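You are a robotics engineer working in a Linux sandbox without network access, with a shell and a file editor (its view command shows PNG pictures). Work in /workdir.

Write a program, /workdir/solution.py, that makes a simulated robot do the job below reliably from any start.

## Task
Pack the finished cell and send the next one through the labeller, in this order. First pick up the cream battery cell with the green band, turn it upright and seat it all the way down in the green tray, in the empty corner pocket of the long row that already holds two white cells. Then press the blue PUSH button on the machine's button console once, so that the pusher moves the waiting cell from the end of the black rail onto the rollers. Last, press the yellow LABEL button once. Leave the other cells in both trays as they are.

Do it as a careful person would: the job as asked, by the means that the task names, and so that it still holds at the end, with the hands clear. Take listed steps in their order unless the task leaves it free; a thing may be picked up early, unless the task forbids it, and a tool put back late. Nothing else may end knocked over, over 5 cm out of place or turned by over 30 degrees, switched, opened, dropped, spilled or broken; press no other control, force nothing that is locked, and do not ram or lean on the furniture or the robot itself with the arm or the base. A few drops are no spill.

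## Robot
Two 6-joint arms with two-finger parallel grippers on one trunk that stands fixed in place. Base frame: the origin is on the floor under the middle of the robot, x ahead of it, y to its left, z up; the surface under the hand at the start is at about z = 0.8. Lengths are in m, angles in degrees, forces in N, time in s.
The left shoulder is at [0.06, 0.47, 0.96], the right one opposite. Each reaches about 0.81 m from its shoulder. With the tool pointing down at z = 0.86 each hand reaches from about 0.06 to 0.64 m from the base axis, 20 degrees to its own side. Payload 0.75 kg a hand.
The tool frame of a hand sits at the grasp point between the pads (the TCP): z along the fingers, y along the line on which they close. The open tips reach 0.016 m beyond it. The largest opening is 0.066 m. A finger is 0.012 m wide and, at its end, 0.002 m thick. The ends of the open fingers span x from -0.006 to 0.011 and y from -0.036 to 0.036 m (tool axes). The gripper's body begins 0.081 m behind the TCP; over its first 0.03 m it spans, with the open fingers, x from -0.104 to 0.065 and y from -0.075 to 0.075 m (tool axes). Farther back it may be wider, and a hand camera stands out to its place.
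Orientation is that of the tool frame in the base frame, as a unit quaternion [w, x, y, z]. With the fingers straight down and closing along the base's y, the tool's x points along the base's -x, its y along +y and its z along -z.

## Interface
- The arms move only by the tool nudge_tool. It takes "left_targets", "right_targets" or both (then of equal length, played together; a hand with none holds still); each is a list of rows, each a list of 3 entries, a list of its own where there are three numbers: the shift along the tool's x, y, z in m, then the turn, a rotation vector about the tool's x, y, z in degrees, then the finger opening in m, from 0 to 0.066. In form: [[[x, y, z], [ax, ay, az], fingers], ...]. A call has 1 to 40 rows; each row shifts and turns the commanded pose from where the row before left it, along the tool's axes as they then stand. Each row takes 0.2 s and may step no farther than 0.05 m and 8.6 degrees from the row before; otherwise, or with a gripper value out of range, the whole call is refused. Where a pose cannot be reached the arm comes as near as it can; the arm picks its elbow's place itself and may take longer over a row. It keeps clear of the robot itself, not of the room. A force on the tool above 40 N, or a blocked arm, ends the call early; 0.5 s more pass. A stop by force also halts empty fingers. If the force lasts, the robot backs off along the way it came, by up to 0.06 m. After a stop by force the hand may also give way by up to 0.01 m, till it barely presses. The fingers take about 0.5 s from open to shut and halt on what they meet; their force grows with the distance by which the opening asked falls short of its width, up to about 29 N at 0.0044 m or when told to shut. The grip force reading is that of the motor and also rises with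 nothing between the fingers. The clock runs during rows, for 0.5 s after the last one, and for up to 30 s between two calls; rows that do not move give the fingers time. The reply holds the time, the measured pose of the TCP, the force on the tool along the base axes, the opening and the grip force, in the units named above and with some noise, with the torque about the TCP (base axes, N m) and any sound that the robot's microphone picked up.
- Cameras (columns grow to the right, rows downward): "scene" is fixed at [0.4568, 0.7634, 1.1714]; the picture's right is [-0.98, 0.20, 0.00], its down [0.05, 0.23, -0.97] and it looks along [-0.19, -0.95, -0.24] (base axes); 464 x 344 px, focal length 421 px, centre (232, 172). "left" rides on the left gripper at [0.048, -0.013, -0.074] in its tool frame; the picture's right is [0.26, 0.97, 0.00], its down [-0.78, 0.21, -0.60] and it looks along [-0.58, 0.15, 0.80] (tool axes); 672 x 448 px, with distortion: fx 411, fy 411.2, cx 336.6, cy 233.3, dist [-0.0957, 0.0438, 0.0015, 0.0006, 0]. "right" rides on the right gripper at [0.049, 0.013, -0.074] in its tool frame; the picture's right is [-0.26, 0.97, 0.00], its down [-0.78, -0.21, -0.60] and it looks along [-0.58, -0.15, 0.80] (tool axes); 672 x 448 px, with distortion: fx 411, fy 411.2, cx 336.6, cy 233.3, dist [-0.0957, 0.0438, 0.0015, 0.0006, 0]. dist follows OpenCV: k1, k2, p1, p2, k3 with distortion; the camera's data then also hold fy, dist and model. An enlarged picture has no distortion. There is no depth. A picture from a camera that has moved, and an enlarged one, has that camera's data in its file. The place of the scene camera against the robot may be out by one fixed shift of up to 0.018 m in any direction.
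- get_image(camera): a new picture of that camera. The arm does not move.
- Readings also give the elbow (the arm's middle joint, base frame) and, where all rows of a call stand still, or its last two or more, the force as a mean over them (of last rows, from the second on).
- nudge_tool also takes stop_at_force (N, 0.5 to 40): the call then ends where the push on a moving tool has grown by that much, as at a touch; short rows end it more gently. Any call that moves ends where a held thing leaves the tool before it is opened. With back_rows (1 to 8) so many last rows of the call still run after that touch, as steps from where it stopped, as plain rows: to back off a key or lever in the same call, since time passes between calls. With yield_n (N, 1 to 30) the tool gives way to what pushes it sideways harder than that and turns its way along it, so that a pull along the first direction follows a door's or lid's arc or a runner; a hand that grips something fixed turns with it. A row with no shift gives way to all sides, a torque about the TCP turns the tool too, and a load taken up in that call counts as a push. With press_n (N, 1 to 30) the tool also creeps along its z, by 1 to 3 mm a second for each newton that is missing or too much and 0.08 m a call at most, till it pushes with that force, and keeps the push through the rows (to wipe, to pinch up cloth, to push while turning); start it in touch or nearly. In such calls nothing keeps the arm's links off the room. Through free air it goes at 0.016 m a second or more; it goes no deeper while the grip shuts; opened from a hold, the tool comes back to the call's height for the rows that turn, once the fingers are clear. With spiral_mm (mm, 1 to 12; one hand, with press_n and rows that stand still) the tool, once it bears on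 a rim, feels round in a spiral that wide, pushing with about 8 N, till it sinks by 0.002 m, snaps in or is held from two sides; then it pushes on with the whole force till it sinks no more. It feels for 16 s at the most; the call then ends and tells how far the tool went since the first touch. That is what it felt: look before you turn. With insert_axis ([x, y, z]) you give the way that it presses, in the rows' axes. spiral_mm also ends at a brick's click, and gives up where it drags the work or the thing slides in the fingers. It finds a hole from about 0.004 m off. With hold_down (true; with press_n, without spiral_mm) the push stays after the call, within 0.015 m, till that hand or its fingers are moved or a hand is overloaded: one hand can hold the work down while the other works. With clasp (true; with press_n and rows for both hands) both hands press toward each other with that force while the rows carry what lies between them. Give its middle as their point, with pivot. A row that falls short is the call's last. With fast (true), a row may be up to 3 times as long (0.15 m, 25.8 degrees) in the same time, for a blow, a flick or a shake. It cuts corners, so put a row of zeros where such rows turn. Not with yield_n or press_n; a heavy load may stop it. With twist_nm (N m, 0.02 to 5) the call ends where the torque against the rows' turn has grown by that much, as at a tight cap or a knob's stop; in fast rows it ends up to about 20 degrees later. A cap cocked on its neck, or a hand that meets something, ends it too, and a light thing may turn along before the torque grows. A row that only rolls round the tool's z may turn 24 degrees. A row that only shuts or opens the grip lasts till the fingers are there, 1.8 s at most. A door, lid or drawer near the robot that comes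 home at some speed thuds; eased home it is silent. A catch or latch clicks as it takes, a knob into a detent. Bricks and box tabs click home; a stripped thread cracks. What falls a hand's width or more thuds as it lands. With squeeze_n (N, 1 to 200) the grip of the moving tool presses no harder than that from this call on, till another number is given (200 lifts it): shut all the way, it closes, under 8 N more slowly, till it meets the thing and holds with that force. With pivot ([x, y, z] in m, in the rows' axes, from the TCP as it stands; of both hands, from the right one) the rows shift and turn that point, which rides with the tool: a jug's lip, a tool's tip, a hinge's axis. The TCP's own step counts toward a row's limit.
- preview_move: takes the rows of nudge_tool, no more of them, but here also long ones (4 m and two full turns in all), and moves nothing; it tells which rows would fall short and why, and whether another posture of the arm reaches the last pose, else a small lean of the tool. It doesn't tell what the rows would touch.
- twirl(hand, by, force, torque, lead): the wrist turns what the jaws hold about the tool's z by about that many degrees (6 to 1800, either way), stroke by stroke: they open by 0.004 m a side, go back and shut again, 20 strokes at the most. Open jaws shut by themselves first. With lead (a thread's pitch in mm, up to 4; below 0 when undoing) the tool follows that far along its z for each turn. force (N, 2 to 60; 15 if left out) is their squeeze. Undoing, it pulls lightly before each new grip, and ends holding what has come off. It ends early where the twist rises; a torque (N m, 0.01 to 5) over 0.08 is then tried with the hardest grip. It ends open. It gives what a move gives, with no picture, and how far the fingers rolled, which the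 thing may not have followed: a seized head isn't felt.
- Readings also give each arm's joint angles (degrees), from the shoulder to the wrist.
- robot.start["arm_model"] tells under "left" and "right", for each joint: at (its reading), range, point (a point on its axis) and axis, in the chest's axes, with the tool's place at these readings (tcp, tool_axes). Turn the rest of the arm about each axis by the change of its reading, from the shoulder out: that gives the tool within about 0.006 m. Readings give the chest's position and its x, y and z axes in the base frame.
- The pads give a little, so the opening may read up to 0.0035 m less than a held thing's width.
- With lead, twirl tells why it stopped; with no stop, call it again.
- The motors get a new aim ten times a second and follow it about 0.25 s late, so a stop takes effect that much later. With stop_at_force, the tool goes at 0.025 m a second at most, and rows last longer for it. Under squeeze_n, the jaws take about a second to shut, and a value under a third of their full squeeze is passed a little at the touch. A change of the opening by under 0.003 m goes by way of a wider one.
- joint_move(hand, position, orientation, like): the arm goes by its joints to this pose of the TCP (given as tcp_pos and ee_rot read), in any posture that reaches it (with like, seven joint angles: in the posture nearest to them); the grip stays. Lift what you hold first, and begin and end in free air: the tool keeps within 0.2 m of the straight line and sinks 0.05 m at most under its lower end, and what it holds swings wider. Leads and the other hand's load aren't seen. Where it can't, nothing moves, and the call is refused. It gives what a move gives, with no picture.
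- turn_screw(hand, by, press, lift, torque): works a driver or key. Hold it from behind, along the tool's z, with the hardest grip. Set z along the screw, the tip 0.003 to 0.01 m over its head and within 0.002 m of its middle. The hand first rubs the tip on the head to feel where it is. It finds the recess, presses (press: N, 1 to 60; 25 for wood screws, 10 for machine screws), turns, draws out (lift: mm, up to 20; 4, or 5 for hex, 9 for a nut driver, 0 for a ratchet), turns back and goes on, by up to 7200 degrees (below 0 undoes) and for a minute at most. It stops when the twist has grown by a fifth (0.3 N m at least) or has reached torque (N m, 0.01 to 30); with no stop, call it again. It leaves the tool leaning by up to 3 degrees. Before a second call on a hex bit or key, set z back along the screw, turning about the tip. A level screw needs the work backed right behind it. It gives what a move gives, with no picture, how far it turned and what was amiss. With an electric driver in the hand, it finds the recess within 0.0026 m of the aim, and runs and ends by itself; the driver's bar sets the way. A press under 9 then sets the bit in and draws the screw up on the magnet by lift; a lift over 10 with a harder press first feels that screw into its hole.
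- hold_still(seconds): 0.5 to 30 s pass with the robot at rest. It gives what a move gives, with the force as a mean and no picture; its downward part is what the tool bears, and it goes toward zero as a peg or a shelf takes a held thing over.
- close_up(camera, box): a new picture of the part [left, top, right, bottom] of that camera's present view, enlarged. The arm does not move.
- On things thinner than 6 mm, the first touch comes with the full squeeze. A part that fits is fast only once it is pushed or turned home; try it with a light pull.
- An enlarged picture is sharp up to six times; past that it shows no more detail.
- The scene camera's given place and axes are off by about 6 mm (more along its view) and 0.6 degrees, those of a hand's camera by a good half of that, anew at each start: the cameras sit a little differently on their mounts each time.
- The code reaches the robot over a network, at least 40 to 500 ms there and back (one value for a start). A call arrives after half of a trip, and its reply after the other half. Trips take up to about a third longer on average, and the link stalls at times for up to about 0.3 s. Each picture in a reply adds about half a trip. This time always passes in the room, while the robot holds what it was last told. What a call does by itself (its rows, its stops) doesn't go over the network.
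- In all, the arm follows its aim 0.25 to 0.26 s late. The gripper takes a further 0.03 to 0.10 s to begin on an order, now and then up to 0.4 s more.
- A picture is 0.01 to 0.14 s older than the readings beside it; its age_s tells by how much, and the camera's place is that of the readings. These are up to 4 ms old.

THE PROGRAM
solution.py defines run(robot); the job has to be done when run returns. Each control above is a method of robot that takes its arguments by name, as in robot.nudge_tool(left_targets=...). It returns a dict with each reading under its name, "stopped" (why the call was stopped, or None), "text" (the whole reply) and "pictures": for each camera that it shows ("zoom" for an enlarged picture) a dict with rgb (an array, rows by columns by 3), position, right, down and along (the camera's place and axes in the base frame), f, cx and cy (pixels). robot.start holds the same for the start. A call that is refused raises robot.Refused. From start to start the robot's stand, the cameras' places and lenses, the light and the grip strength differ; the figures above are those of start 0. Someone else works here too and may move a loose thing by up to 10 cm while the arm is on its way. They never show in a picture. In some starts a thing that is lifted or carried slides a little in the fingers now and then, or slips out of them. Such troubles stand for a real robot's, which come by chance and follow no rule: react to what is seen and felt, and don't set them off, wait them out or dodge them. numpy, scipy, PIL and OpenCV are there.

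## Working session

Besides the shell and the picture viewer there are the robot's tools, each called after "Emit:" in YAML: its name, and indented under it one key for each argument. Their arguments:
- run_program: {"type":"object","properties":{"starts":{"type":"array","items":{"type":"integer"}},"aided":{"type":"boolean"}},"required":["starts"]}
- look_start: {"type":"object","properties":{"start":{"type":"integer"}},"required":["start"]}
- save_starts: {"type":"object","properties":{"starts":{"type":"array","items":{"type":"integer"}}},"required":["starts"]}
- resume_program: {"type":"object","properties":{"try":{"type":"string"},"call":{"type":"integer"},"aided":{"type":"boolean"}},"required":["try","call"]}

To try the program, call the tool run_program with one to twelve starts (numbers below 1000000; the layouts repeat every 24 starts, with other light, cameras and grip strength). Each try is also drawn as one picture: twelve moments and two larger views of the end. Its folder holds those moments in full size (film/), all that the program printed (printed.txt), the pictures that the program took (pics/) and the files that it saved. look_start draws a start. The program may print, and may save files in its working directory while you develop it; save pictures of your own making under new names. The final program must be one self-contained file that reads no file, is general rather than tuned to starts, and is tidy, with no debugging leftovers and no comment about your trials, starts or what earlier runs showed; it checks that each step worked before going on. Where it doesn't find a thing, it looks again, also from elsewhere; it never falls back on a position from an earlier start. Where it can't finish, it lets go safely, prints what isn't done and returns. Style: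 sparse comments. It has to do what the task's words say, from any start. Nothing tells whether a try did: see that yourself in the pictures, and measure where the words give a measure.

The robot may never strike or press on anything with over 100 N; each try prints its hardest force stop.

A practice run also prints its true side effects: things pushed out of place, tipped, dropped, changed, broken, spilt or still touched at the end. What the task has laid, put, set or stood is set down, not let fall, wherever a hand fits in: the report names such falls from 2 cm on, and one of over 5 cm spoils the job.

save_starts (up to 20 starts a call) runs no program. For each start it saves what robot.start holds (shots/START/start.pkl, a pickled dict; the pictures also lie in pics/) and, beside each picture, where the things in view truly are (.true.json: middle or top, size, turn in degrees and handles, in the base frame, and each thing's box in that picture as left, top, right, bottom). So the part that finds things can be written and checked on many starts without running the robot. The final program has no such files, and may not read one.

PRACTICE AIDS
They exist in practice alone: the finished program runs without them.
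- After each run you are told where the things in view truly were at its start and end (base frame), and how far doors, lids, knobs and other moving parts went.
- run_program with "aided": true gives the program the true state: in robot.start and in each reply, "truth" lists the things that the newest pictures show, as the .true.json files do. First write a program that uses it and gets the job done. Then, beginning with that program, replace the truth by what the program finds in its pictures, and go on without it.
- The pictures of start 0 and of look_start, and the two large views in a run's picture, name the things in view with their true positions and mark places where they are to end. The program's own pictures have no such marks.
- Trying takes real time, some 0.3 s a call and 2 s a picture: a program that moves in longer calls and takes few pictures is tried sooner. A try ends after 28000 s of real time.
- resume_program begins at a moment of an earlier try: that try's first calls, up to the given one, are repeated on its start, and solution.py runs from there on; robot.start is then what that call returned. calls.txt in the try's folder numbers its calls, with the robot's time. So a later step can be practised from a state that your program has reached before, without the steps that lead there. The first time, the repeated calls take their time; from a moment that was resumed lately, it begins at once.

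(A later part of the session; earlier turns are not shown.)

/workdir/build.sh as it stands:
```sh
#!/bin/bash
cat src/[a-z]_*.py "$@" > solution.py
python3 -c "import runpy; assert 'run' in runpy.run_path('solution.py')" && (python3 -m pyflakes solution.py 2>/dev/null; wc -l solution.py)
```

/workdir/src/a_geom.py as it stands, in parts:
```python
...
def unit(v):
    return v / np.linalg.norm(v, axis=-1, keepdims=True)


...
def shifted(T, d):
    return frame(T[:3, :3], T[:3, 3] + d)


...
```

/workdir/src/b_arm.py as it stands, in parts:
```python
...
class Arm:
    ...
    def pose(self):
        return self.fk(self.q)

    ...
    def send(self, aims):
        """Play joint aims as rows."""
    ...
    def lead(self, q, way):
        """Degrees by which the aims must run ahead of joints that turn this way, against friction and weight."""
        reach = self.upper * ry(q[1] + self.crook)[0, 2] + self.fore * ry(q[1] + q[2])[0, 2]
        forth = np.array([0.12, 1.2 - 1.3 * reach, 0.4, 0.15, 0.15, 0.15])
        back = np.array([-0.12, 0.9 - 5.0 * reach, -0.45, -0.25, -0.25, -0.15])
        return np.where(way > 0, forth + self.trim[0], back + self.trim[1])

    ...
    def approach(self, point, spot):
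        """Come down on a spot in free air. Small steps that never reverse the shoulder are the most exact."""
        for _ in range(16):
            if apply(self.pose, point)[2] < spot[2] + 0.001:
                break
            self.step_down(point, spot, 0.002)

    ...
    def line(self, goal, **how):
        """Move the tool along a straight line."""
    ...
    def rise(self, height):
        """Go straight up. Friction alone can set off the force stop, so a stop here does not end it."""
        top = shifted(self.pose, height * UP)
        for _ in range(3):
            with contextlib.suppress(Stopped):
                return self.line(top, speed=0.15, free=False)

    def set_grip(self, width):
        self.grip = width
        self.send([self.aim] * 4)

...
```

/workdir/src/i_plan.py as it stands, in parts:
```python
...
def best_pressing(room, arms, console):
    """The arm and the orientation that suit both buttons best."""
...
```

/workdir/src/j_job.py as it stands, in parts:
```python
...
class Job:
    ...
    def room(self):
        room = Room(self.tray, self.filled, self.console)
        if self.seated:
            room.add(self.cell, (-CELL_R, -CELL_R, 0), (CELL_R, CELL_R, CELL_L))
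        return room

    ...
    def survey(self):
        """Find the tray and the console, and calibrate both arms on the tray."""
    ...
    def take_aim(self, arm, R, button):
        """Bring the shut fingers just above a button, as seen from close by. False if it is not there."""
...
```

```bash
cd /workdir && cat src/a_geom.py src/c_view.py src/d_tray.py src/e_calib.py
```

```text
"""Seat the labelled cell in the green tray, then press PUSH and LABEL."""
import contextlib
import functools
import itertools

import cv2
import numpy as np
from scipy import ndimage
from scipy.optimize import least_squares
from scipy.spatial.transform import Rotation

TABLE = 0.800
CELL_R, CELL_L = 0.0105, 0.070
TRAY_HALF, TRAY_TOP = np.array([0.041, 0.079]), 0.026
POCKET_R, POCKET_DEPTH = 0.012, 0.023
SEAT = TABLE + TRAY_TOP - POCKET_DEPTH
POCKETS = np.array([[x, y, 0.0] for x in (-0.019, 0.019) for y in (-0.057, -0.019, 0.019, 0.057)])
UP = np.array([0.0, 0.0, 1.0])


class Failed(Exception):
    pass


# ---------------------------------------------------------------- geometry

def unit(v):
    return v / np.linalg.norm(v, axis=-1, keepdims=True)


def ry(deg):
    c, s = np.cos(np.radians(deg)), np.sin(np.radians(deg))
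    return np.array([[c, 0, s], [0, 1, 0], [-s, 0, c]])


def rz(deg):
    c, s = np.cos(np.radians(deg)), np.sin(np.radians(deg))
    return np.array([[c, -s, 0], [s, c, 0], [0, 0, 1]])


def frame(rot=np.eye(3), pos=(0, 0, 0)):
    T = np.eye(4)
    T[:3, :3], T[:3, 3] = rot, pos
    return T


def inv(T):
    return frame(T[:3, :3].T, -T[:3, :3].T @ T[:3, 3])


def apply(T, pts):
    return np.asarray(pts) @ T[:3, :3].T + T[:3, 3]


def twist(v):
    return frame(cv2.Rodrigues(np.asarray(v[3:], float))[0], v[:3])


def rotvec(R):
    return Rotation.from_matrix(R[:3, :3]).as_rotvec()


def shifted(T, d):
    return frame(T[:3, :3], T[:3, 3] + d)


def heading(v):
    return np.degrees(np.arctan2(v[1], v[0]))


def angle(a, b):
    return np.degrees(np.arccos(np.clip(unit(a) @ unit(b), -1, 1)))


def ring(n):
    a = np.arange(n) * 2 * np.pi / n
    return np.c_[np.cos(a), np.sin(a), np.zeros(n)]


def lattice(low, high, step=0.02):
    counts = 1 + np.ceil(np.subtract(high, low) / step).astype(int)
    return np.array(list(itertools.product(*map(np.linspace, low, high, counts))))


def hand_rot(azimuth, tilt):
    """Fingers leaning from straight down toward the azimuth; the camera is above them if tilt < 0."""
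    return rz(azimuth) @ ry(180 - tilt)


# ---------------------------------------------------------------- pictures

class View:
    """A picture with its camera; `pose` maps camera to base frame."""

    def __init__(self, pic):
        rgb = cv2.GaussianBlur(np.asarray(pic["rgb"], np.float32), (0, 0), 0.8)
        few = rgb[::4, ::4].reshape(-1, 3)
        grey = few[(few.min(1) > 0.75 * few.max(1)) & (few.max(1) > 80) & (few.max(1) < 245)]
        self.rgb = rgb / np.median(grey / grey.mean(1, keepdims=True), 0) if len(grey) > 100 else rgb
        self.h, self.w = self.rgb.shape[:2]
        self.K = np.array([[pic["f"], 0, pic["cx"]], [0, pic.get("fy", pic["f"]), pic["cy"]], [0, 0, 1]], float)
        self.dist = np.array(pic.get("dist", np.zeros(5)), float)
        axes = Rotation.from_matrix(np.c_[pic["right"], pic["down"], pic["along"]]).as_matrix()
        self.pose = frame(axes, pic["position"])

    def pixels(self, pts):
        """Pixels of points given in the camera's frame."""
        z = np.maximum(pts[..., 2], 1e-3)
        x, y = np.clip(pts[..., 0] / z, -3, 3), np.clip(pts[..., 1] / z, -3, 3)
        k1, k2, p1, p2 = self.dist[:4]
        r2 = x * x + y * y
        k = 1 + k1 * r2 + k2 * r2 * r2
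        u = x * k + 2 * p1 * x * y + p2 * (r2 + 2 * x * x)
        v = y * k + 2 * p2 * x * y + p1 * (r2 + 2 * y * y)
        return np.stack([u * self.K[0, 0] + self.K[0, 2], v * self.K[1, 1] + self.K[1, 2]], -1)

    def project(self, pts):
        return self.pixels(apply(inv(self.pose), pts))

    def rays(self, px):
        xy = cv2.undistortPoints(np.asarray(px, float).reshape(-1, 1, 2), self.K, self.dist)[:, 0]
        return unit(np.c_[xy, np.ones(len(xy))])

    def on_plane(self, px, z):
        d = self.rays(px) @ self.pose[:3, :3].T
        return self.pose[:3, 3] + d * ((z - self.pose[2, 3]) / np.minimum(d[:, 2:], -1e-3))

    def outline(self, pts, along, out):
        """Pixels and outward normals of edge points that run along and face out as given (camera frame)."""
        px = self.pixels(pts)
        normal = unit((self.pixels(pts + 1e-4 * along) - px)[:, ::-1] * [1, -1] + 1e-12)
        return px, normal * np.sign((normal * (self.pixels(pts + 1e-4 * out) - px)).sum(1))[:, None]

    def inside(self, px, margin=2):
        return (px >= margin).all(-1) & (px[..., 0] < self.w - margin) & (px[..., 1] < self.h - margin)


def sample(img, px):
    if img.ndim == 3:
        return np.stack([sample(img[..., c], px) for c in range(img.shape[2])], -1)
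    return ndimage.map_coordinates(img, [px[..., 1], px[..., 0]], output=np.float32, order=1, mode="nearest")


def blobs(mask, least):
    """Pixel lists of the connected regions, largest first."""
    n, labels, stats, _ = cv2.connectedComponentsWithStats(mask.astype(np.uint8))
    order = sorted((i for i in range(1, n) if stats[i, 4] >= least), key=lambda i: -stats[i, 4])
    return [np.argwhere(labels == i)[:, ::-1].astype(float) for i in order[:12]]


def falling_edges(img, px, normal, reach):
    """Offset and size of the steepest fall of img along each normal."""
    t = np.arange(-reach - 1, reach + 1.01, 0.5)
    prof = sample(img, px[:, None] + normal[:, None] * t[:, None])
    fall = prof[:, :-4] - prof[:, 4:]
    k = np.clip((fall * (1 - 0.4 * (t[2:-2] / reach) ** 2)).argmax(1), 1, fall.shape[1] - 2)
    a, b, c = (fall[np.arange(len(k)), k + j] for j in (-1, 0, 1))
    return t[k + 2] + 0.5 * np.clip(0.5 * (a - c) / np.minimum(a - 2 * b + c, -1e-6), -1, 1), b


# ---------------------------------------------------------------- the green tray

def tray_edges():
    """Points on the edges of the tray's top, each with the way off the top."""
    pts, out = [], []
    for c in POCKETS:
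        pts.append(c + POCKET_R * ring(28))
        out.append(-ring(28))
    for axis, sign in itertools.product((0, 1), (-1, 1)):
        t = np.arange(-TRAY_HALF[1 - axis] + 0.004, TRAY_HALF[1 - axis] - 0.003, 0.003)
        side, way = np.zeros((len(t), 3)), np.zeros((len(t), 3))
        side[:, axis], side[:, 1 - axis], way[:, axis] = sign * TRAY_HALF[axis], t, sign
        pts.append(side)
        out.append(way)
    return np.vstack(pts), np.vstack(out)


def greenness(view):
    r, g, b = np.moveaxis(view.rgb, -1, 0)
    amount = g - (r + b) / 2
    return amount, (g - r > 0.22 * g + 4) & (g - b > 0.12 * g + 2) & (b > 0.75 * r)


def guess_trays(view):
    """Rough frames of the tray's top, from matching its plan to the picture seen from above."""
    amount, green = greenness(view)
    found = blobs(green, 300)
    if not found:
        return []
    level = np.percentile(amount[found[0][:, 1].astype(int), found[0][:, 0].astype(int)], 70)
    centre = np.median(view.on_plane(found[0][::5], TABLE + TRAY_TOP), 0)
    step, n, m = 0.002, 85, 45
    gx, gy = np.meshgrid(np.arange(-n, n + 1) * step, np.arange(-n, n + 1) * step)
    tx, ty = (a[n - m:n + m + 1, n - m:n + m + 1] for a in (gx, gy))
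    top = (abs(tx) < TRAY_HALF[0]) & (abs(ty) < TRAY_HALF[1])
    hole = np.min([np.hypot(tx - c[0], ty - c[1]) for c in POCKETS], 0) < POCKET_R
    plan = np.where(top, np.where(hole, -2.0, 1.0), -1.0).astype(np.float32)
    plan = plan[:, m - 28:m + 29].copy()
    face = np.clip((amount / level - 0.55) / 0.3, 0, 1) * green
    seen = (face - 0.35 * ((view.rgb.max(-1) > 90) | green) * (1 - face)).astype(np.float32)
    best = []
    for yaw, dz in itertools.product(range(-90, 90, 5), (-0.02, 0, 0.02)):
        mid = view.pose[:3, 3] + (centre - view.pose[:3, 3]) * (1 + dz / (centre[2] - view.pose[2, 3]))
        px = view.project(np.stack([gx, gy, 0 * gx], -1) @ rz(yaw).T + mid).astype(np.float32)
        score = cv2.matchTemplate(cv2.remap(seen, px, None, cv2.INTER_LINEAR), plan, cv2.TM_CCORR)
        _, peak, _, (i, j) = cv2.minMaxLoc(score)
        best.append((peak, frame(rz(yaw), mid + rz(yaw) @ [(i + 28 - n) * step, (j + m - n) * step, 0])))
    best.sort(key=lambda b: -b[0])
    return [T for _, T in best[:4]]


def fit_tray(view, guess, doubt):
    """The tray's top in the camera's frame, and how many edge points bear it out. `doubt` is that of its level."""
    amount, green = greenness(view)
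    pts, out = tray_edges()
    near_green = cv2.dilate(green.astype(np.float32), np.ones((3, 3)))
    start = T = inv(view.pose) @ guess
    level = np.percentile(amount[green], 70) if green.any() else np.inf
    for reach in (14, 8, 5, 3, 2):
        px, normal = view.outline(apply(T, pts), np.cross(UP, out) @ T[:3, :3].T, out @ T[:3, :3].T)
        offset, fall = falling_edges(amount, px, normal, reach)
        hit = px + normal * offset[:, None]
        ok = view.inside(hit, 4) & (fall > 0.07 * level) & (sample(amount, hit - 3 * normal) > 0.5 * level)
        rim = np.arange(len(pts)) < 28 * len(POCKETS)
        ok &= ~rim | (sample(near_green, hit + 3 * normal) > 0.5) | (sample(view.rgb[..., 1], hit + 3 * normal) < 60)
        if ok.sum() < 40:
            return None, 0

        def misfit(v):
            moved = T @ twist(v)
            err = ((view.pixels(apply(moved, pts[ok])) - hit[ok]) * normal[ok]).sum(1)
            drift = inv(start) @ moved
            return np.r_[err, drift[:3, 3] / [0.02, 0.02, doubt / 3], drift[[2, 2, 1], [0, 1, 0]] / [doubt, doubt, 0.06]]

        fit = least_squares(misfit, np.zeros(6), loss="cauchy", f_scale=max(0.5, reach / 5),
                            x_scale=[0.001] * 3 + [0.01] * 3, max_nfev=15)
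        T = T @ twist(fit.x)
    return T, int((abs(fit.fun[:-6]) < 1.0).sum())


def behind_cells(eye, pts, radius):
    """Which points of the tray's top a cell in each pocket would hide."""
    ray = ((eye - pts) * (CELL_L - POCKET_DEPTH) / eye[2])[:, None, :2]
    to = (POCKETS - pts[:, None])[..., :2]
    along = np.clip((to * ray).sum(-1) / (ray * ray + 1e-12).sum(-1), 0, 1)
    return np.linalg.norm(to - along[..., None] * ray, axis=-1) < radius


def stray_green(view, seen, filled):
    """The share of green at the tray that this place of it does not account for."""
    back, stray, total = inv(seen), 0, 0
    for blob in blobs(cv2.erode(greenness(view)[1].astype(np.uint8), np.ones((3, 3))), 100):
        ray = view.rays(blob[::7]) @ back[:3, :3].T
        ray /= np.maximum(-ray[:, 2:], 1e-3)
        pts = back[:3, 3] + ray * (back[2, 3] + np.linspace(0, TRAY_TOP, 9))[:, None, None]
        fits = (abs(pts[..., :2]) < TRAY_HALF + 0.002).all(-1).any(0)
        if fits.any():
            fits &= ~behind_cells(back[:3, 3], pts[0], CELL_R - 0.002)[:, filled].any(1)
            stray, total = stray + (~fits).sum(), total + len(fits)
    return stray / total if total else 1.0


def find_tray(view, filled):
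    """The tray's top in the camera's frame, or None."""
    fits = [fit_tray(view, guess, 0.06) for guess in guess_trays(view)]
    for seen, support in sorted(fits, key=lambda fit: -fit[1]):
        if support > 110 and min(stray_green(view, seen @ frame(rz(a)), filled) for a in (0, 180)) < 0.03:
            return seen
    return None


def confirm_tray(view, tray, filled):
    """The tray's top in the camera's frame if it is about where expected, be it half hidden; else None."""
    seen, support = fit_tray(view, tray, 0.003)
    return seen if support > 60 and stray_green(view, seen, filled) < 0.03 else None


def filled_pockets(sightings):
    """Which pockets hold cells, from what hides the tray's top in several views."""
    pts = lattice((*(0.003 - TRAY_HALF), 0), (*(TRAY_HALF - 0.003), 0), 0.003)
    choices = np.array(list(itertools.product((False, True), repeat=len(POCKETS))))
    misfit = 0
    for view, seen in sightings:
        px = view.pixels(apply(seen, pts))
        green = sample(greenness(view)[1].astype(np.float32), px) > 0.5
        light = ~green & (sample(view.rgb.min(-1), px) > 75)
        hidden = behind_cells(inv(seen)[:3, 3], pts, CELL_R) @ choices.T
        misfit = misfit + np.where(hidden, green[:, None], light[:, None])[view.inside(px)].sum(0)
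    return choices[misfit.argmin()]


def goal_pocket(filled):
    """The empty corner pocket of the long row that holds two cells, in the tray's frame."""
    ends = [POCKETS[row + k] for row in (0, 4) for k in (0, 3) if filled[row:row + 4].sum() == 2 and not filled[row + k]]
    if len(ends) != 1:
        raise Failed("no row of the green tray shows two cells and one empty corner pocket")
    return ends[0]

# ---------------------------------------------------------------- calibration

def finger_outline(width):
    """Points on the outline of both fingertips in the tool frame, with the way along the outline."""
    edges = np.array([[[12.3, 12.0, -4.0], [8.3, 2.9, 16.0]],
                      [[8.3, 0.4, 16.0], [-1.6, 0.4, 16.0]],
                      [[-1.6, 0.4, 16.0], [-12.1, 3.3, -14.0]]]) / 1000 + [0, width / 2, 0]
    t = np.linspace(0.15, 0.85, 8)[:, None]
    pts, ways = [], []
    for side in (-1, 1):
        for a, b in edges * [1, side, 1]:
            pts.append(a + (b - a) * t)
            ways.append(np.tile(-side * unit(b - a), (len(t), 1)))
    return np.vstack(pts), np.vstack(ways)


def find_fingers(views, mount):
    """Edge pixels and normals of the open fingertips, which stay dark in all pictures of one hand."""
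    view, img = views[0], np.max([v.rgb.mean(-1) for v in views], 0)
    pts, ways = finger_outline(OPEN)
    local = apply(inv(mount), pts)
    normal = unit((view.pixels(apply(inv(mount), pts + 1e-4 * ways)) - view.pixels(local))[:, ::-1] * [1, -1])
    grid = np.array(list(itertools.product(np.arange(-12, 12.1, 1.0) / 1000, repeat=3)))
    px = view.pixels(local + grid[:, None])
    light = np.minimum(img, 130)
    px = px[(sample(light, px + 3 * normal) - sample(light, px - 3 * normal)).sum(1).argmax()]
    offset, fall = falling_edges(-img, px, normal, 5)
    ok = fall > 25
    return (view, pts[ok], (px + normal * offset[:, None])[ok], normal[ok]) if ok.sum() > 28 else None


class Calibration:
    """Joint offsets and camera mounts that make all sightings of the tray and the fingertips agree."""

    SIGHT = np.r_[0.0007, 0.0007, 0.0009, np.radians([0.35, 0.35, 0.25])]
    PRIOR = np.r_[1.2, 1.0, 1.2, 2.5, 2.0, 2.5, [0.004] * 3, np.radians([0.3] * 3)]

    def __init__(self, arms):
        self.arms, self.sightings, self.fingers = arms, [], {}
        self.places, self.cost = [], 0.0

    @property
    def tray(self):
        x, y, yaw = self.places[-1]
        return frame(rz(yaw), (x, y, TABLE + TRAY_TOP))

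    def misfit(self, x, sightings):
        errors = {arm: x[12 * i:12 * i + 12] for i, arm in enumerate(self.arms)}
        mounts = {arm: arm.given_mount @ twist(e[6:]) for arm, e in errors.items()}
        places = x[12 * len(self.arms):].reshape(-1, 3)
        out = [e / self.PRIOR for e in errors.values()]
        for arm, motors, seen, k in sightings:
            place = frame(rz(places[k, 2]), (*places[k, :2], TABLE + TRAY_TOP))
            E = inv(place) @ arm.fk(motors + errors[arm][:6]) @ mounts[arm] @ seen
            out.append(np.r_[E[:3, 3], E[[2, 0, 1], [1, 2, 0]]] / self.SIGHT)
        for arm, (view, pts, hit, normal) in self.fingers.items():
            err = ((view.pixels(apply(inv(mounts[arm]), pts)) - hit) * normal).sum(1)
            out.append(np.arcsinh(err) / 2.5)
        return np.concatenate(out)

    def solve(self, sightings, places):
        x = np.concatenate([np.r_[a.offsets, a.mount_error] for a in self.arms] + list(places))
        scale = np.r_[np.tile(self.PRIOR, len(self.arms)), np.tile([0.01, 0.01, 2], len(places))]
        return least_squares(self.misfit, x, args=(sightings,), x_scale=scale, max_nfev=8)

    def adopt(self, fit):
        for i, arm in enumerate(self.arms):
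            arm.offsets, arm.mount_error = fit.x[12 * i:12 * i + 6], fit.x[12 * i + 6:12 * i + 12]
        self.places, self.cost = list(fit.x[12 * len(self.arms):].reshape(-1, 3)), fit.cost

    def add_tray(self, arm, view, seen):
        """Take in a sighting; one that does not fit the last place of the tray gives it a new place."""
        now = view.pose @ seen
        if self.places and now[:3, 0] @ self.tray[:3, 0] < 0:
            seen, now = seen @ frame(rz(180)), now @ frame(rz(180))
        sightings = self.sightings + [(arm, view.motors, seen, len(self.places) - 1)]
        fit = self.solve(sightings, self.places) if self.places else None
        if fit is None or fit.cost > self.cost + 25:
            sightings[-1] = (arm, view.motors, seen, len(self.places))
            fit = self.solve(sightings, self.places + [np.r_[now[:2, 3], heading(now[:, 0])]])
        self.sightings = sightings
        self.adopt(fit)
        return seen
```

```bash
cd /workdir && cat src/f_cell.py src/g_console.py src/h_room.py src/i_plan.py; cat dev/spy.py dev/trace.py dev/ed.py
```

```text
# ---------------------------------------------------------------- the labelled cell
# A cell's frame has its origin in the middle of its foot and z toward the banded end.

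LABEL_FOOT, BAND_LOW, BAND_HIGH = 0.0047, 0.0548, 0.0621
LABEL_R, CAP_RING, CAP_HEIGHT = 0.0109, 0.00758, 0.070


def cell_frame(foot, axis, across=None):
    x = unit(np.cross(np.eye(3)[abs(axis).argmin()] if across is None else across, axis))
    return frame(np.c_[x, np.cross(axis, x), axis], foot)


def middle(cell):
    return apply(cell, [0, 0, CELL_L / 2])


def lowest(cell):
    return cell[2, 3] + min(CELL_L * cell[2, 2], 0) - CELL_R * np.linalg.norm(cell[:2, 2])


def cell_colours(view):
    """Per pixel: how yellow it is, how much like the green band, and how bright."""
    if not hasattr(view, "cell_colours"):
        r, g, b = np.moveaxis(view.rgb, -1, 0)
        yellow = (np.minimum(r, g) - b) / (view.rgb.max(-1) + 20)
        band = np.clip((yellow - 0.2) / 0.12, 0, 1) * np.clip(((g - r) / (g + 20) + 0.03) / 0.05, 0, 1)
        view.cell_colours = np.clip(yellow, 0, 0.45), band, np.log(view.rgb.mean(-1) + 15)
    return view.cell_colours


def facing(foot, axis):
    """For cells in the camera's frame: the side toward the camera, the way across it, and the angle to the limb."""
    eye = (foot * axis).sum(-1, keepdims=True) * axis - foot
    reach = np.linalg.norm(eye, axis=-1, keepdims=True) + 1e-9
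    return eye / reach, np.cross(axis, eye / reach), np.arccos(np.minimum(CELL_R / reach, 1))


def cell_scores(view, foot, axis):
    """How well the colours fit each of many cell poses (camera frame); a good fit is above 1."""
    yellow, band, bright = cell_colours(view)
    front, across, limb = facing(foot, axis)

    def at(img, heights, turns, radius=CELL_R):
        h, t = (a.ravel() for a in np.meshgrid(heights, turns))
        a = (t * limb if radius >= CELL_R else t * np.ones_like(limb))[..., None]
        pts = foot[:, None] + h[:, None] * axis[:, None] + radius * (np.cos(a) * front[:, None] + np.sin(a) * across[:, None])
        return sample(img, view.pixels(pts)).mean(1)

    cream = np.minimum(yellow / 0.14, 1) * (1 - band)
    label = np.linspace(LABEL_FOOT + 0.004, BAND_LOW - 0.004, 5)
    spread, circle = np.linspace(-0.7, 0.7, 5), np.arange(8) * np.pi / 4
    score = at(band, [BAND_LOW + 0.002, BAND_HIGH - 0.002], spread) + at(cream, label, spread)
    score -= at(cream + band, label, [-1, 1], CELL_R + 0.003) + 0.5 * at(cream + band, [-0.004, CELL_L - 0.003], spread)
    cap = at(bright, [CELL_L], circle, 0.009) - at(bright, [CELL_L], circle, 0.006)
    return score + 0.5 * np.clip(cap, 0, 1) * (((foot + CELL_L * axis) * axis).sum(1) < 0)


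def cell_edges(cell):
    """Visible edges of a cell (camera frame): points, tangents, ways out, and which of them ring the terminal."""
    foot, axis = cell[:3, 3], cell[:3, 2]
    front, across, limb = facing(foot, axis)
    radial = lambda a: np.cos(a)[:, None] * front + np.sin(a)[:, None] * across
    h = np.tile(np.linspace(LABEL_FOOT + 0.002, BAND_HIGH - 0.001, 20), 2)[:, None]
    side, arc, rim = radial(np.repeat([-1, 1], 20) * limb), radial(np.linspace(-0.8, 0.8, 12) * limb), radial(np.arange(32) * np.pi / 16)
    parts = [(foot + h * axis + LABEL_R * side, side * 0 + axis, side)]
    for height, way in ((LABEL_FOOT, -1), (BAND_LOW, -1), (BAND_HIGH, 1)):
        parts.append((foot + height * axis + LABEL_R * arc, np.cross(axis, arc), arc * 0 + way * axis))
    parts.append((foot + CAP_HEIGHT * axis + CAP_RING * rim, np.cross(axis, rim), rim))
    pts, along, out = (np.vstack(p) for p in zip(*parts))
    return pts, along, out, np.arange(len(pts)) >= len(pts) - len(rim)


def fit_cell(view, cell, prior):
    """Refine a cell's pose (camera frame) on its edges, with the residuals of `prior`; and the share that fits."""
    yellow, _, bright = cell_colours(view)
    scale = view.K[0, 0] / np.linalg.norm(middle(cell))
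    pivot = frame(pos=(0, 0, CELL_L / 2))
    for reach in np.maximum(np.array([0.003, 0.002, 0.001, 0.0007]) * scale, (3, 3, 2, 2)):
        pts, along, out, cap = cell_edges(cell)
        px, normal = view.outline(pts, along, out)
        offset, fall = np.where(cap, falling_edges(-0.15 * bright, px, normal, reach), falling_edges(yellow, px, normal, reach))
        hit = px + normal * offset[:, None]
        shown = view.inside(px, 3) & (~cap | (unit(pts[-1]) @ cell[:3, 2] < -0.35))
        ok = shown & (fall > 0.02)
        if ok.sum() < 20:
            return cell, 0.0
        weight = np.clip(fall[ok] / 0.06, 0, 1)

        def moved(v):
            return cell @ pivot @ twist(np.r_[v, 0]) @ inv(pivot)

        def misfit(v):
            T = moved(v)
            err = ((view.pixels(cell_edges(T)[0][ok]) - hit[ok]) * normal[ok]).sum(1)
            return np.r_[weight * np.arcsinh(err), prior(T)]

        fit = least_squares(misfit, np.zeros(5), loss="soft_l1", x_scale=[0.001] * 3 + [0.02] * 2, max_nfev=12)
        cell = moved(fit.x)
    return cell, (abs(fit.fun[:ok.sum()]) < weight * 1.2).sum() / max(shown.sum(), 60)


def best_cell(view, foot, axis, prior):
    """The best of many guesses (camera frame), refined, and its merit; None if it is no likeness."""
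    scores = cell_scores(view, foot, axis)
    k = scores.argmax()
    if scores[k] < 0.6:
        return None, 0
    cell, share = fit_cell(view, cell_frame(foot[k], axis[k]), prior)
    score = cell_scores(view, cell[None, :3, 3], cell[None, :3, 2])[0]
    return (cell, share + score - 0.1 * np.sum(np.square(prior(cell)))) if share > 0.4 and score > 0.7 else (None, 0)


def find_held_cell(view, mount):
    """The cell between the fingers, in the tool frame, or None."""
    lean, slide, depth = (a.ravel()[:, None] for a in np.meshgrid(
        np.radians(np.arange(-30, 150, 3)), np.arange(0.002, 0.056, 0.002), np.arange(-0.004, 0.019, 0.002)))
    axis = np.hstack([np.sin(lean), 0 * lean, -np.cos(lean)])
    foot = [0.003, 0, 0] + depth * np.hstack([np.cos(lean), 0 * lean, np.sin(lean)]) - (CELL_L - slide) * axis

    def prior(T):
        held = mount @ T
        return [apply(held, [0, 0, 0.05])[1] / 0.001, held[1, 2] / 0.03]

    cell, _ = best_cell(view, apply(inv(mount), foot), axis @ mount[:3, :3], prior)
    return None if cell is None else cell_frame(apply(mount, cell[:3, 3]), mount[:3, :3] @ cell[:3, 2], (0, 1, 0))


def supports(tray, spot, standing):
    """Heights on which a cell could rest if its band is above this spot."""
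    local = apply(inv(tray), spot)
    outside = (abs(local[:2]) - TRAY_HALF).max()
    in_pocket = standing and np.linalg.norm((POCKETS - local)[:, :2], axis=1).min() < 0.012
    return [TABLE] * int(outside > 0) + [TABLE + TRAY_TOP] * int(outside < 0.025) + [SEAT] * int(in_pocket)


def find_resting_cell(view, tray):
    """The cell lying or standing on the table or the tray, in the base frame, or None."""
    _, band, _ = cell_colours(view)
    found, back, mid = [], inv(view.pose), (BAND_LOW + BAND_HIGH) / 2
    for spot, floor, standing in itertools.product(blobs(band > 0.5, 25)[:4], (TABLE, SEAT, TABLE + TRAY_TOP), (False, True)):
        z = floor + (mid if standing else CELL_R)
        centre = np.median(view.on_plane(spot, z + (0 if standing else 0.6 * CELL_R)), 0)
        if np.linalg.norm(centre[:2] - view.pose[:2, 3]) > 0.5 or floor not in supports(tray, centre, standing):
            continue
        spots = lattice((-0.012, -0.012, 0), (0.012, 0.012, 0), 0.002) + [*centre[:2], z]
        ways = UP[None] if standing else ring(72)
        axis = np.repeat(ways, len(spots), 0)
        foot = np.tile(spots, (len(ways), 1)) - mid * axis

        def prior(T):
            W = view.pose @ T
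            return np.r_[(apply(W, [0, 0, mid])[2] - z) / 0.0015, (W[:2, 2] if standing else W[2:3, 2]) / 0.015]

        cell, merit = best_cell(view, apply(back, foot), axis @ back[:3, :3].T, prior)
        if cell is not None:
            found.append((merit, view.pose @ cell))
    return max(found, key=lambda f: f[0])[1] if found else None


# ---------------------------------------------------------------- the button console
# Its frame lies on top of the blue button, with x toward the display and the yellow button at -y.

BUTTON_TOP, BUTTON_PITCH = 0.061, 0.040
PUSH, LABEL = 0, 1
BUTTONS = np.array([[0, 0, 0], [0, -BUTTON_PITCH, 0]])
CONSOLE_AND_MACHINE = [((-0.038, -0.21, -1), (0.085, 0.07, -0.008)),  # the console
                       ((-0.02, -0.2, -1), (0.085, -0.145, 0.027)),  # its emergency stop and main switch
                       ((-0.022, 0.095, -1), (0.085, 0.27, 0.014)),  # the infeed tray
                       ((-0.04, 0.27, -1), (1, 1, 0.05)),  # the bench beyond that
                       ((-0.032, -0.33, -1), (0.2, -0.232, 0.22)),  # the near post with its beam
                       ((-0.04, -1, -1), (1, -0.33, 0.05)),  # the bench beyond that
                       ((0.13, -1, -1), (1, 1, 0.26))]  # the machine


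def button_spots(view):
    """The middles of all blue, yellow and green things that could be buttons."""
    r, g, b = np.moveaxis(view.rgb, -1, 0)
    masks = ((b > 1.5 * r + 15) & (b > 1.15 * g + 5),
             (r > 1.7 * b + 25) & (g > 1.3 * b + 15) & (r > 0.97 * g) & (g > 0.55 * r),
             (g > 1.5 * r + 15) & (g > 1.2 * b + 5))
    spots = []
    for mask in masks:
        spots.append([])
        for blob in blobs(mask, 30):
            pts = view.on_plane(blob, TABLE + BUTTON_TOP - 0.002)
            centre, sides, _ = cv2.minAreaRect(pts[:, :2].astype(np.float32))
            if view.inside(blob).all() and 0.013 < min(sides) < 0.024 and max(sides) < 0.032:
                spots[-1].append(np.r_[centre, TABLE + BUTTON_TOP])
    return spots


def find_console(view):
    """The console, from its blue, yellow and green buttons in a row, or None."""
    rows = [(abs(np.linalg.norm(yellow - blue) - BUTTON_PITCH) + np.linalg.norm(green + blue - 2 * yellow), blue, yellow)
            for blue, yellow, green in itertools.product(*button_spots(view))]
    misfit, blue, yellow = min(rows, key=lambda row: row[0], default=(1, None, None))
    return frame(rz(heading(blue - yellow) - 90), blue) if misfit < 0.01 else None



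# ---------------------------------------------------------------- keeping clear

HAND_BODY = np.vstack([lattice((-0.03, -0.075, -0.111), (0.03, 0.075, -0.081)),
                       lattice((0.03, -0.035, -0.115), (0.065, 0.035, -0.078)),
                       lattice((-0.105, -0.023, -0.14), (-0.03, 0.023, -0.094))])
LINK_RADIUS = 0.04


@functools.cache
def finger_points(width):
    return np.array([(x, side * y, 0.016 - back) for back in np.linspace(0, 0.096, 9) for side in (-1, 1)
                     for x in (max(-0.0016 - 0.35 * back, -0.022), min(0.0083 + 0.2 * back, 0.022))
                     for y in (width / 2, width / 2 + 0.003 + 0.42 * back)])


class Room:
    """Boxes that stand for what the arms have to keep clear of."""

    def __init__(self, tray, filled, console):
        self.boxes = []
        self.add(np.eye(4), (-1, -1, 0), (0.19, 1, TABLE + 0.035))
        self.add(np.eye(4), (-0.08, -0.08, 0), (0.08, 0.08, 2))
        if tray is None or console is None:
            self.add(np.eye(4), (0, -1, 0), (1, 1, TABLE + 0.09))
            self.add(np.eye(4), (0.48, -1, 0), (1, 1, TABLE + 0.28))
            return
        self.add(tray, (*-TRAY_HALF, -1), (*TRAY_HALF, 0))
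        for pocket in POCKETS[filled]:
            self.add(tray, pocket - [CELL_R, CELL_R, 1], pocket + [CELL_R, CELL_R, CELL_L - POCKET_DEPTH])
        for low, high in CONSOLE_AND_MACHINE:
            self.add(console, low, high)

    def add(self, place, low, high):
        self.boxes.append((inv(place), (np.add(low, high)) / 2, np.subtract(high, low) / 2))

    def distance(self, pts):
        back, centre, half = (np.array(part) for part in zip(*self.boxes))
        beyond = abs(pts @ back[:, :3, :3].transpose(0, 2, 1) + (back[:, :3, 3] - centre)[:, None]) - half[:, None]
        return (np.linalg.norm(np.maximum(beyond, 0), axis=-1) + np.minimum(beyond.max(-1), 0)).min(0)

    def cell_clearance(self, cell):
        return self.distance(apply(cell, np.linspace(0.005, CELL_L - 0.005, 5)[:, None] * UP)).min() - CELL_R

    def clearance(self, arm, q, width, held=None):
        """The least distance of the hand, the forearm and a held cell from anything. Fingers may go near the table."""
        T = arm.fk(q)
        wrist = T[:3, 3] - arm.hand * T[:3, 2]
        elbow = wrist - arm.fore * rz(arm.sign * q[0]) @ ry(q[1] + q[2])[:, 2]
        links = np.vstack([np.linspace(apply(T, [0, 0, -0.13]), wrist, 3), np.linspace(wrist, elbow, 8)])
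        fingers, body = apply(T, finger_points(width)), apply(T, HAND_BODY)
        gaps = [self.distance(np.vstack([fingers, body])).min(), self.distance(links).min() - LINK_RADIUS,
                fingers[:, 2].min() - TABLE + 0.015, body[:, 2].min() - TABLE, links[:, 2].min() - TABLE - LINK_RADIUS]
        if held is not None:
            gaps += [self.cell_clearance(T @ held), lowest(T @ held) - TABLE]
        return min(gaps)

    def comfort(self, arm, poses, width):
        """Above 0 if the arm can take these poses; 1 with ample room, in its joints and around it."""
        postures = [arm.ik(T) for T in poses]
        slack = min(min(arm.slack(q) / 10, (q[2] - 20) / 50, (q[4] - 5) / 35) for q in postures)
        return min(slack, 1, *((self.clearance(arm, q, width) - 0.005) / 0.015 for q in postures if slack > 0))

    def raised(self, arm, poses, margin, width, held=None):
        """Postures for a path, raised no more than it takes to keep the margin; None if that is out of reach."""
        lifts = []
        for T in poses:
            lift = 0.0
            while (gap := self.clearance(arm, arm.ik(shifted(T, lift * UP)), width, held)) < margin:
                lift += max(margin - gap, 0.004)
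                if lift > 0.2:
                    return None
            lifts.append(lift)
        lifts = ndimage.uniform_filter1d(ndimage.maximum_filter1d(lifts, 5), 3)
        path = [arm.ik(shifted(T, lift * UP)) for T, lift in zip(poses, lifts)]
        ends = [arm.ik(poses[0]), arm.ik(poses[-1])]
        smooth = abs(np.diff(path, axis=0)).max() < 40
        return path + ends[1:] if smooth and min(map(arm.slack, path)) > min(0, *map(arm.slack, ends)) - 2 else None

    def route(self, arm, start, goal, width):
        """Postures that lead an empty hand to the goal, or None."""
        poses = [arm.fk(q) for q in np.linspace(start, goal, 6 + int(abs(goal - start).max() / 5))]
        return self.raised(arm, poses, 0.03, width) or self.raised(arm, poses, 0.015, width)

    def carry(self, arm, start, goal, held):
        """Postures that take a held cell low over the table, turning it early where the arm's reach allows."""
        first, last, grip = arm.ik(start), arm.ik(goal), middle(held)
        a, b = apply(start, grip), apply(goal, grip)
        t = np.linspace(0, 1, 12 + int(abs(last - first).max() / 5))
        for early in (0.4, 0.2, 0, -0.2, -0.4):
            turn, move = (np.clip((t - max(e, 0)) / (1 - abs(e)), 0, 1) for e in (-early, early))
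            turns = [arm.fk(first + (last - first) * k)[:3, :3] for k in turn]
            poses = [frame(R, a + (b - a) * k - R @ grip) for R, k in zip(turns, move)]
            if path := self.raised(arm, poses, 0.013, 2 * CELL_R, held):
                return path
        return None


# ---------------------------------------------------------------- planning
# `held` is the cell's frame in the tool frame, so that the tool's pose is the cell's times its inverse.

RELEASE = 0.044
TIP = np.array([0.0033, 0, 0.016])


def lying(centre, azimuth):
    """A cell on its side with its foot toward the azimuth."""
    return frame(rz(azimuth) @ ry(-90), centre) @ frame(pos=(0, 0, -CELL_L / 2))


def hold(lean, height=0.055, flip=0):
    """A grasp at this height of the cell, with the fingers leaning from square toward its foot."""
    tool = frame(hand_rot(0, lean) @ rz(flip), (CELL_L / 2 - height, 0, 0.009))
    return inv(tool) @ lying((0, 0, 0), 0)


def as_resting(cell, azimuth):
    """The cell exactly level, or exactly upright and turned to the azimuth."""
    if cell[2, 2] > 0.7:
        return frame(rz(azimuth), middle(cell) - CELL_L / 2 * UP)
    return lying(middle(cell), heading(-cell[:, 2]))


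def backed_off(T, share=1.0):
    return shifted(T, share * (0.03 * UP - 0.035 * T[:3, 2]))


def camera_at(arm, target, azimuth, tilt, distance):
    """The tool pose that shows the target just above the fingertips."""
    R, mount = hand_rot(azimuth, tilt), arm.mount
    return frame(R, target - R @ apply(mount, distance * unit(np.array([0, -0.18, 1]))))


def grasp_comfort(room, arm, cell, held, width=OPEN):
    grasp = cell @ inv(held)
    return room.comfort(arm, [grasp, backed_off(grasp)], width)


def best_seating(room, arm, held, tray, pocket):
    """How well the arm can seat the cell as held, and at which azimuth; facing the tray shows it best."""
    rim = apply(tray, pocket)
    inward = heading(rim - tray[:3, 3])
    options = [(grasp_comfort(room, arm, frame(rz(a), rim - POCKET_DEPTH * UP), held, RELEASE), a) for a in range(0, 360, 10)]
    return max(((c + 0.1 * (np.cos(np.radians(a - inward)) - 1), a) for c, a in options if c > 0), default=(-1, None))


def seating_holds(room, arms, tray, pocket):
    """The arms and grasps that can seat the cell, each with its merit."""
    options = [(best_seating(room, arm, hold(lean), tray, pocket)[0] - 0.015 * abs(lean - 35), arm, hold(lean))
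               for arm in arms for lean in (35, 29, 42, 50)]
    return [option for option in options if option[0] > -0.5]


def best_grasp(room, cell, holds):
    """The merit, arm, hold and azimuth of the best way to take the cell."""
    options = [(merit + comfort, arm, held, a) for merit, arm, held in holds
               for a in (range(0, 360, 15) if cell[2, 2] > 0.7 else [0])
               if (comfort := grasp_comfort(room, arm, as_resting(cell, a), held)) > 0.1]
    return max(options, key=lambda option: option[0], default=None)


def free_places(room, near):
    """Poses of the cell lying on free table, nearest first."""
    spots = lattice((0.29, -0.3, TABLE + CELL_R), (0.41, 0.35, TABLE + CELL_R), 0.04)
    for spot in sorted(spots, key=lambda p: np.linalg.norm(p - near)):
        for azimuth in range(0, 360, 30):
            if room.cell_clearance(lying(spot, azimuth)) > 0.03:
                yield lying(spot, azimuth)


def best_laying(room, arm, start, held, holds):
    """Where to lay a held cell so that it can be taken afresh with one of these holds, and the way there."""
    fallback = None
    for cell in free_places(room, apply(start, middle(held))):
        for place in (cell, cell @ frame(rz(180))):
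            if grasp_comfort(room, arm, place, held, RELEASE) < 0.4:
                continue
            after = best_grasp(room, cell, holds)
            merit = after[0] if after else -1
            if fallback is None or merit > fallback[0]:
                if path := room.carry(arm, start, shifted(place, 0.015 * UP) @ inv(held), held):
                    fallback = merit, place, path
            if fallback and (fallback[0] > 1.4 or not holds):
                return fallback
    return fallback


def pressing_pose(R, spot):
    """The tool pose that puts the lowest edge of the shut fingertips on the spot."""
    return frame(R, spot - R @ (TIP - [0.005 * np.clip(5 * R[2, 0], -1, 1), 0, 0]))


def best_pressing(room, arms, console):
    """The arm and the orientation that suit both buttons best."""
    options, buttons = [], apply(console, BUTTONS)
    for arm, azimuth, tilt in itertools.product(arms, range(-90, 91, 10), range(0, 46, 5)):
        R = hand_rot(azimuth, tilt)
        comfort = room.comfort(arm, [pressing_pose(R, b + h * UP) for b in buttons for h in (0.008, 0.04)], 0.0)
        if comfort > 0:
            options.append((comfort - 0.007 * tilt, arm, R))
    if not options:
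        raise Failed("the buttons are out of reach")
    return max(options, key=lambda option: option[0])[1:]

# ---- development wrapper: logs every reply
import pickle as _pk
class Spy:
    def __init__(s,robot):
        s._r=robot; s.start=robot.start; s.Refused=robot.Refused; s.log=[('start',{},robot.start)]; s.truth={}; s.t=0; s._see(robot.start)
    def _see(s,r):
        s.t=r.get('time_s',s.t)
        for x in r.get('truth') or []:
            s.truth[x['name']]=x
    def __getattr__(s,n):
        def f(**kw):
            r=getattr(s._r,n)(**kw); s.log.append((n,kw,r)); s._see(r); return r
        return f
    def save(s): _pk.dump(s.log,open('log.pkl','wb'))

import time as _time, traceback as _tb
_run=run
def _mm(v): return np.round(1000*np.asarray(v),1)
def _wrap(cls,name,post=None):
    f=getattr(cls,name)
    def g(self,*a,**k):
        try: r=f(self,*a,**k)
        except Exception as e:
            if not getattr(e,'told',0): _out('EXC',name,repr(e)); e.told=1
            raise
        _out(name,r if isinstance(r,(bool,float,np.bool_)) else '',*(post(self,a,r) if post else ()))
        return r
    setattr(cls,name,g)
_lines=[]
def _out(*a):
    _lines.append('%d t%.0f '%(len(_spy.log)-1,_spy.t)+' '.join(str(x) for x in a))
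def _true(n='labelled cell'):
    c=_spy.truth.get(n); return (c.get('centre'),c.get('yaw'),c.get('tilt')) if c else ''
def _foot(j,arm): return 'foot-rim',_mm(apply(arm.pose,j.held[:3,3])-apply(j.tray,j.pocket)),'tilt',np.degrees((arm.pose@j.held)[:2,2]).round(1),_true()
def run(robot):
    global _spy
    np.set_printoptions(precision=1,suppress=True,linewidth=200)
    _spy=Spy(robot)
    _wrap(Job,'survey',lambda j,a,r:([x.offsets.round(1) for x in j.arms],'n',len(j.calibration.sightings),len(j.calibration.places),'cost',round(j.calibration.cost,1),'tray',_mm(j.tray[:3,3]),'con',_mm(j.console[:3,3]),round(heading(j.console[:,0]),1)))
    _wrap(Job,'note_cell',lambda j,a,r:(_mm(middle(j.cell)),round(heading(-j.cell[:,2])),round(j.cell[2,2],2),_true()) if r else ())
    _wrap(Job,'pick',lambda j,a,r:(a[0].side,a[0].q.round(),a[0].width,_true()))
    _wrap(Job,'gauge',lambda j,a,r:(_mm(j.held[:3,3]),np.degrees(j.held[:2,2]).round(1)))
    _wrap(Job,'bring',lambda j,a,r:(a[0].q.round(),*_foot(j,a[0])))
    _wrap(Job,'feel_in',lambda j,a,r:_foot(j,a[0]))
    _wrap(Job,'take_aim',lambda j,a,r:(a[0].side,a[0].q.round()))
    _wrap(Job,'press',lambda j,a,r:('clicks',[x.clicks for x in j.arms]))
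    for n in ('seat','lay_down','recover','back_away','find_cell','pack','turning_grasp'): _wrap(Job,n)
    _wrap(Job,'find_tray_again',lambda j,a,r:(_mm(j.tray[:3,3]),))
    _wrap(Job,'note_console',lambda j,a,r:(_mm(j.console[:3,3]),) if r else ())
    def _rt(A,d):
        o=unit((A.pose[:3,3]-A.shoulder)*[1,1,0]); return _mm([d@o,d@np.cross(UP,o),d[2]])
    _wrap(Arm,'step_down',lambda A,a,r:('r,t,z',_rt(A,apply(A.pose,a[0])-a[1])))
    t0=_time.process_time()
    try: _run(_spy)
    except Exception: print(_tb.format_exc()[-900:])
    finally:
        _spy.save(); open('trace.txt','w').write('\n'.join(_lines)+'\n'); print('cpu %.0f'%(_time.process_time()-t0))
def sub(path,old,new):
    s=open(path).read(); assert s.count(old)==1,(path,old,s.count(old)); open(path,'w').write(s.replace(old,new))
def cut(path,a,b,new):
    s=open(path).read(); i=s.index(a); j=s.index(b,i) if b else len(s); open(path,'w').write(s[:i]+new+s[j:])
A,F,G,H,I,J='src/b_arm.py src/f_cell.py src/g_console.py src/h_room.py src/i_plan.py src/j_job.py'.split()
```

```bash
cd /workdir && cat > dev/exp9.py <<'EOF'

def run(robot):
    job=Job(robot); job.survey(); out=[]
    arm,R=best_pressing(job.room(),job.arms,job.console); arm.set_grip(0.0)
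    job.take_aim(arm,R,0); o=unit((arm.pose[:3,3]-arm.shoulder)*[1,1,0]); ready=shifted(arm.pose.copy(),0.001*o)
    V=[(1,2.0),(1,3.0),(2,3.0),(3,3.0)]; S=['']*len(V); D=[[] for v in V]; stops=0
    for k in range(100):
        for _ in range(3):
            try: arm.rise(.025); arm.line(shifted(ready,.014*UP),speed=.2); arm.approach(np.zeros(3),ready[:3,3]); break
            except Stopped: stops+=1
        v=k%len(V); n,turn=V[v]
        m=arm.motors+[0,turn,.1,0,.2,0]; a0=arm.aim; a1=np.where([0,1,1,0,1,0],m+arm.lead(m,np.ones(6)),a0)
        c=arm.clicks; s=''
        try: arm.send([a0+(a1-a0)*(i+1)/n for i in range(n)])
        except Stopped: s='S'
        d=(arm.pose-ready)[:3,3]; D[v].append((1000*d@o,1000*d[2],np.linalg.norm(arm.reply[arm.side+'_force'])))
        S[v]+=str(arm.clicks-c)+s
    arm.rise(.04); print(arm.side,arm.q.round(),'stops',stops)
    for v,s,d in zip(V,S,D): print(v,s,np.median(d,0).round(1),np.min(d,0)[:2].round(1),np.max(d,0)[2].round(1))
EOF
./build.sh dev/exp9.py
```

```text
1364 solution.py
```

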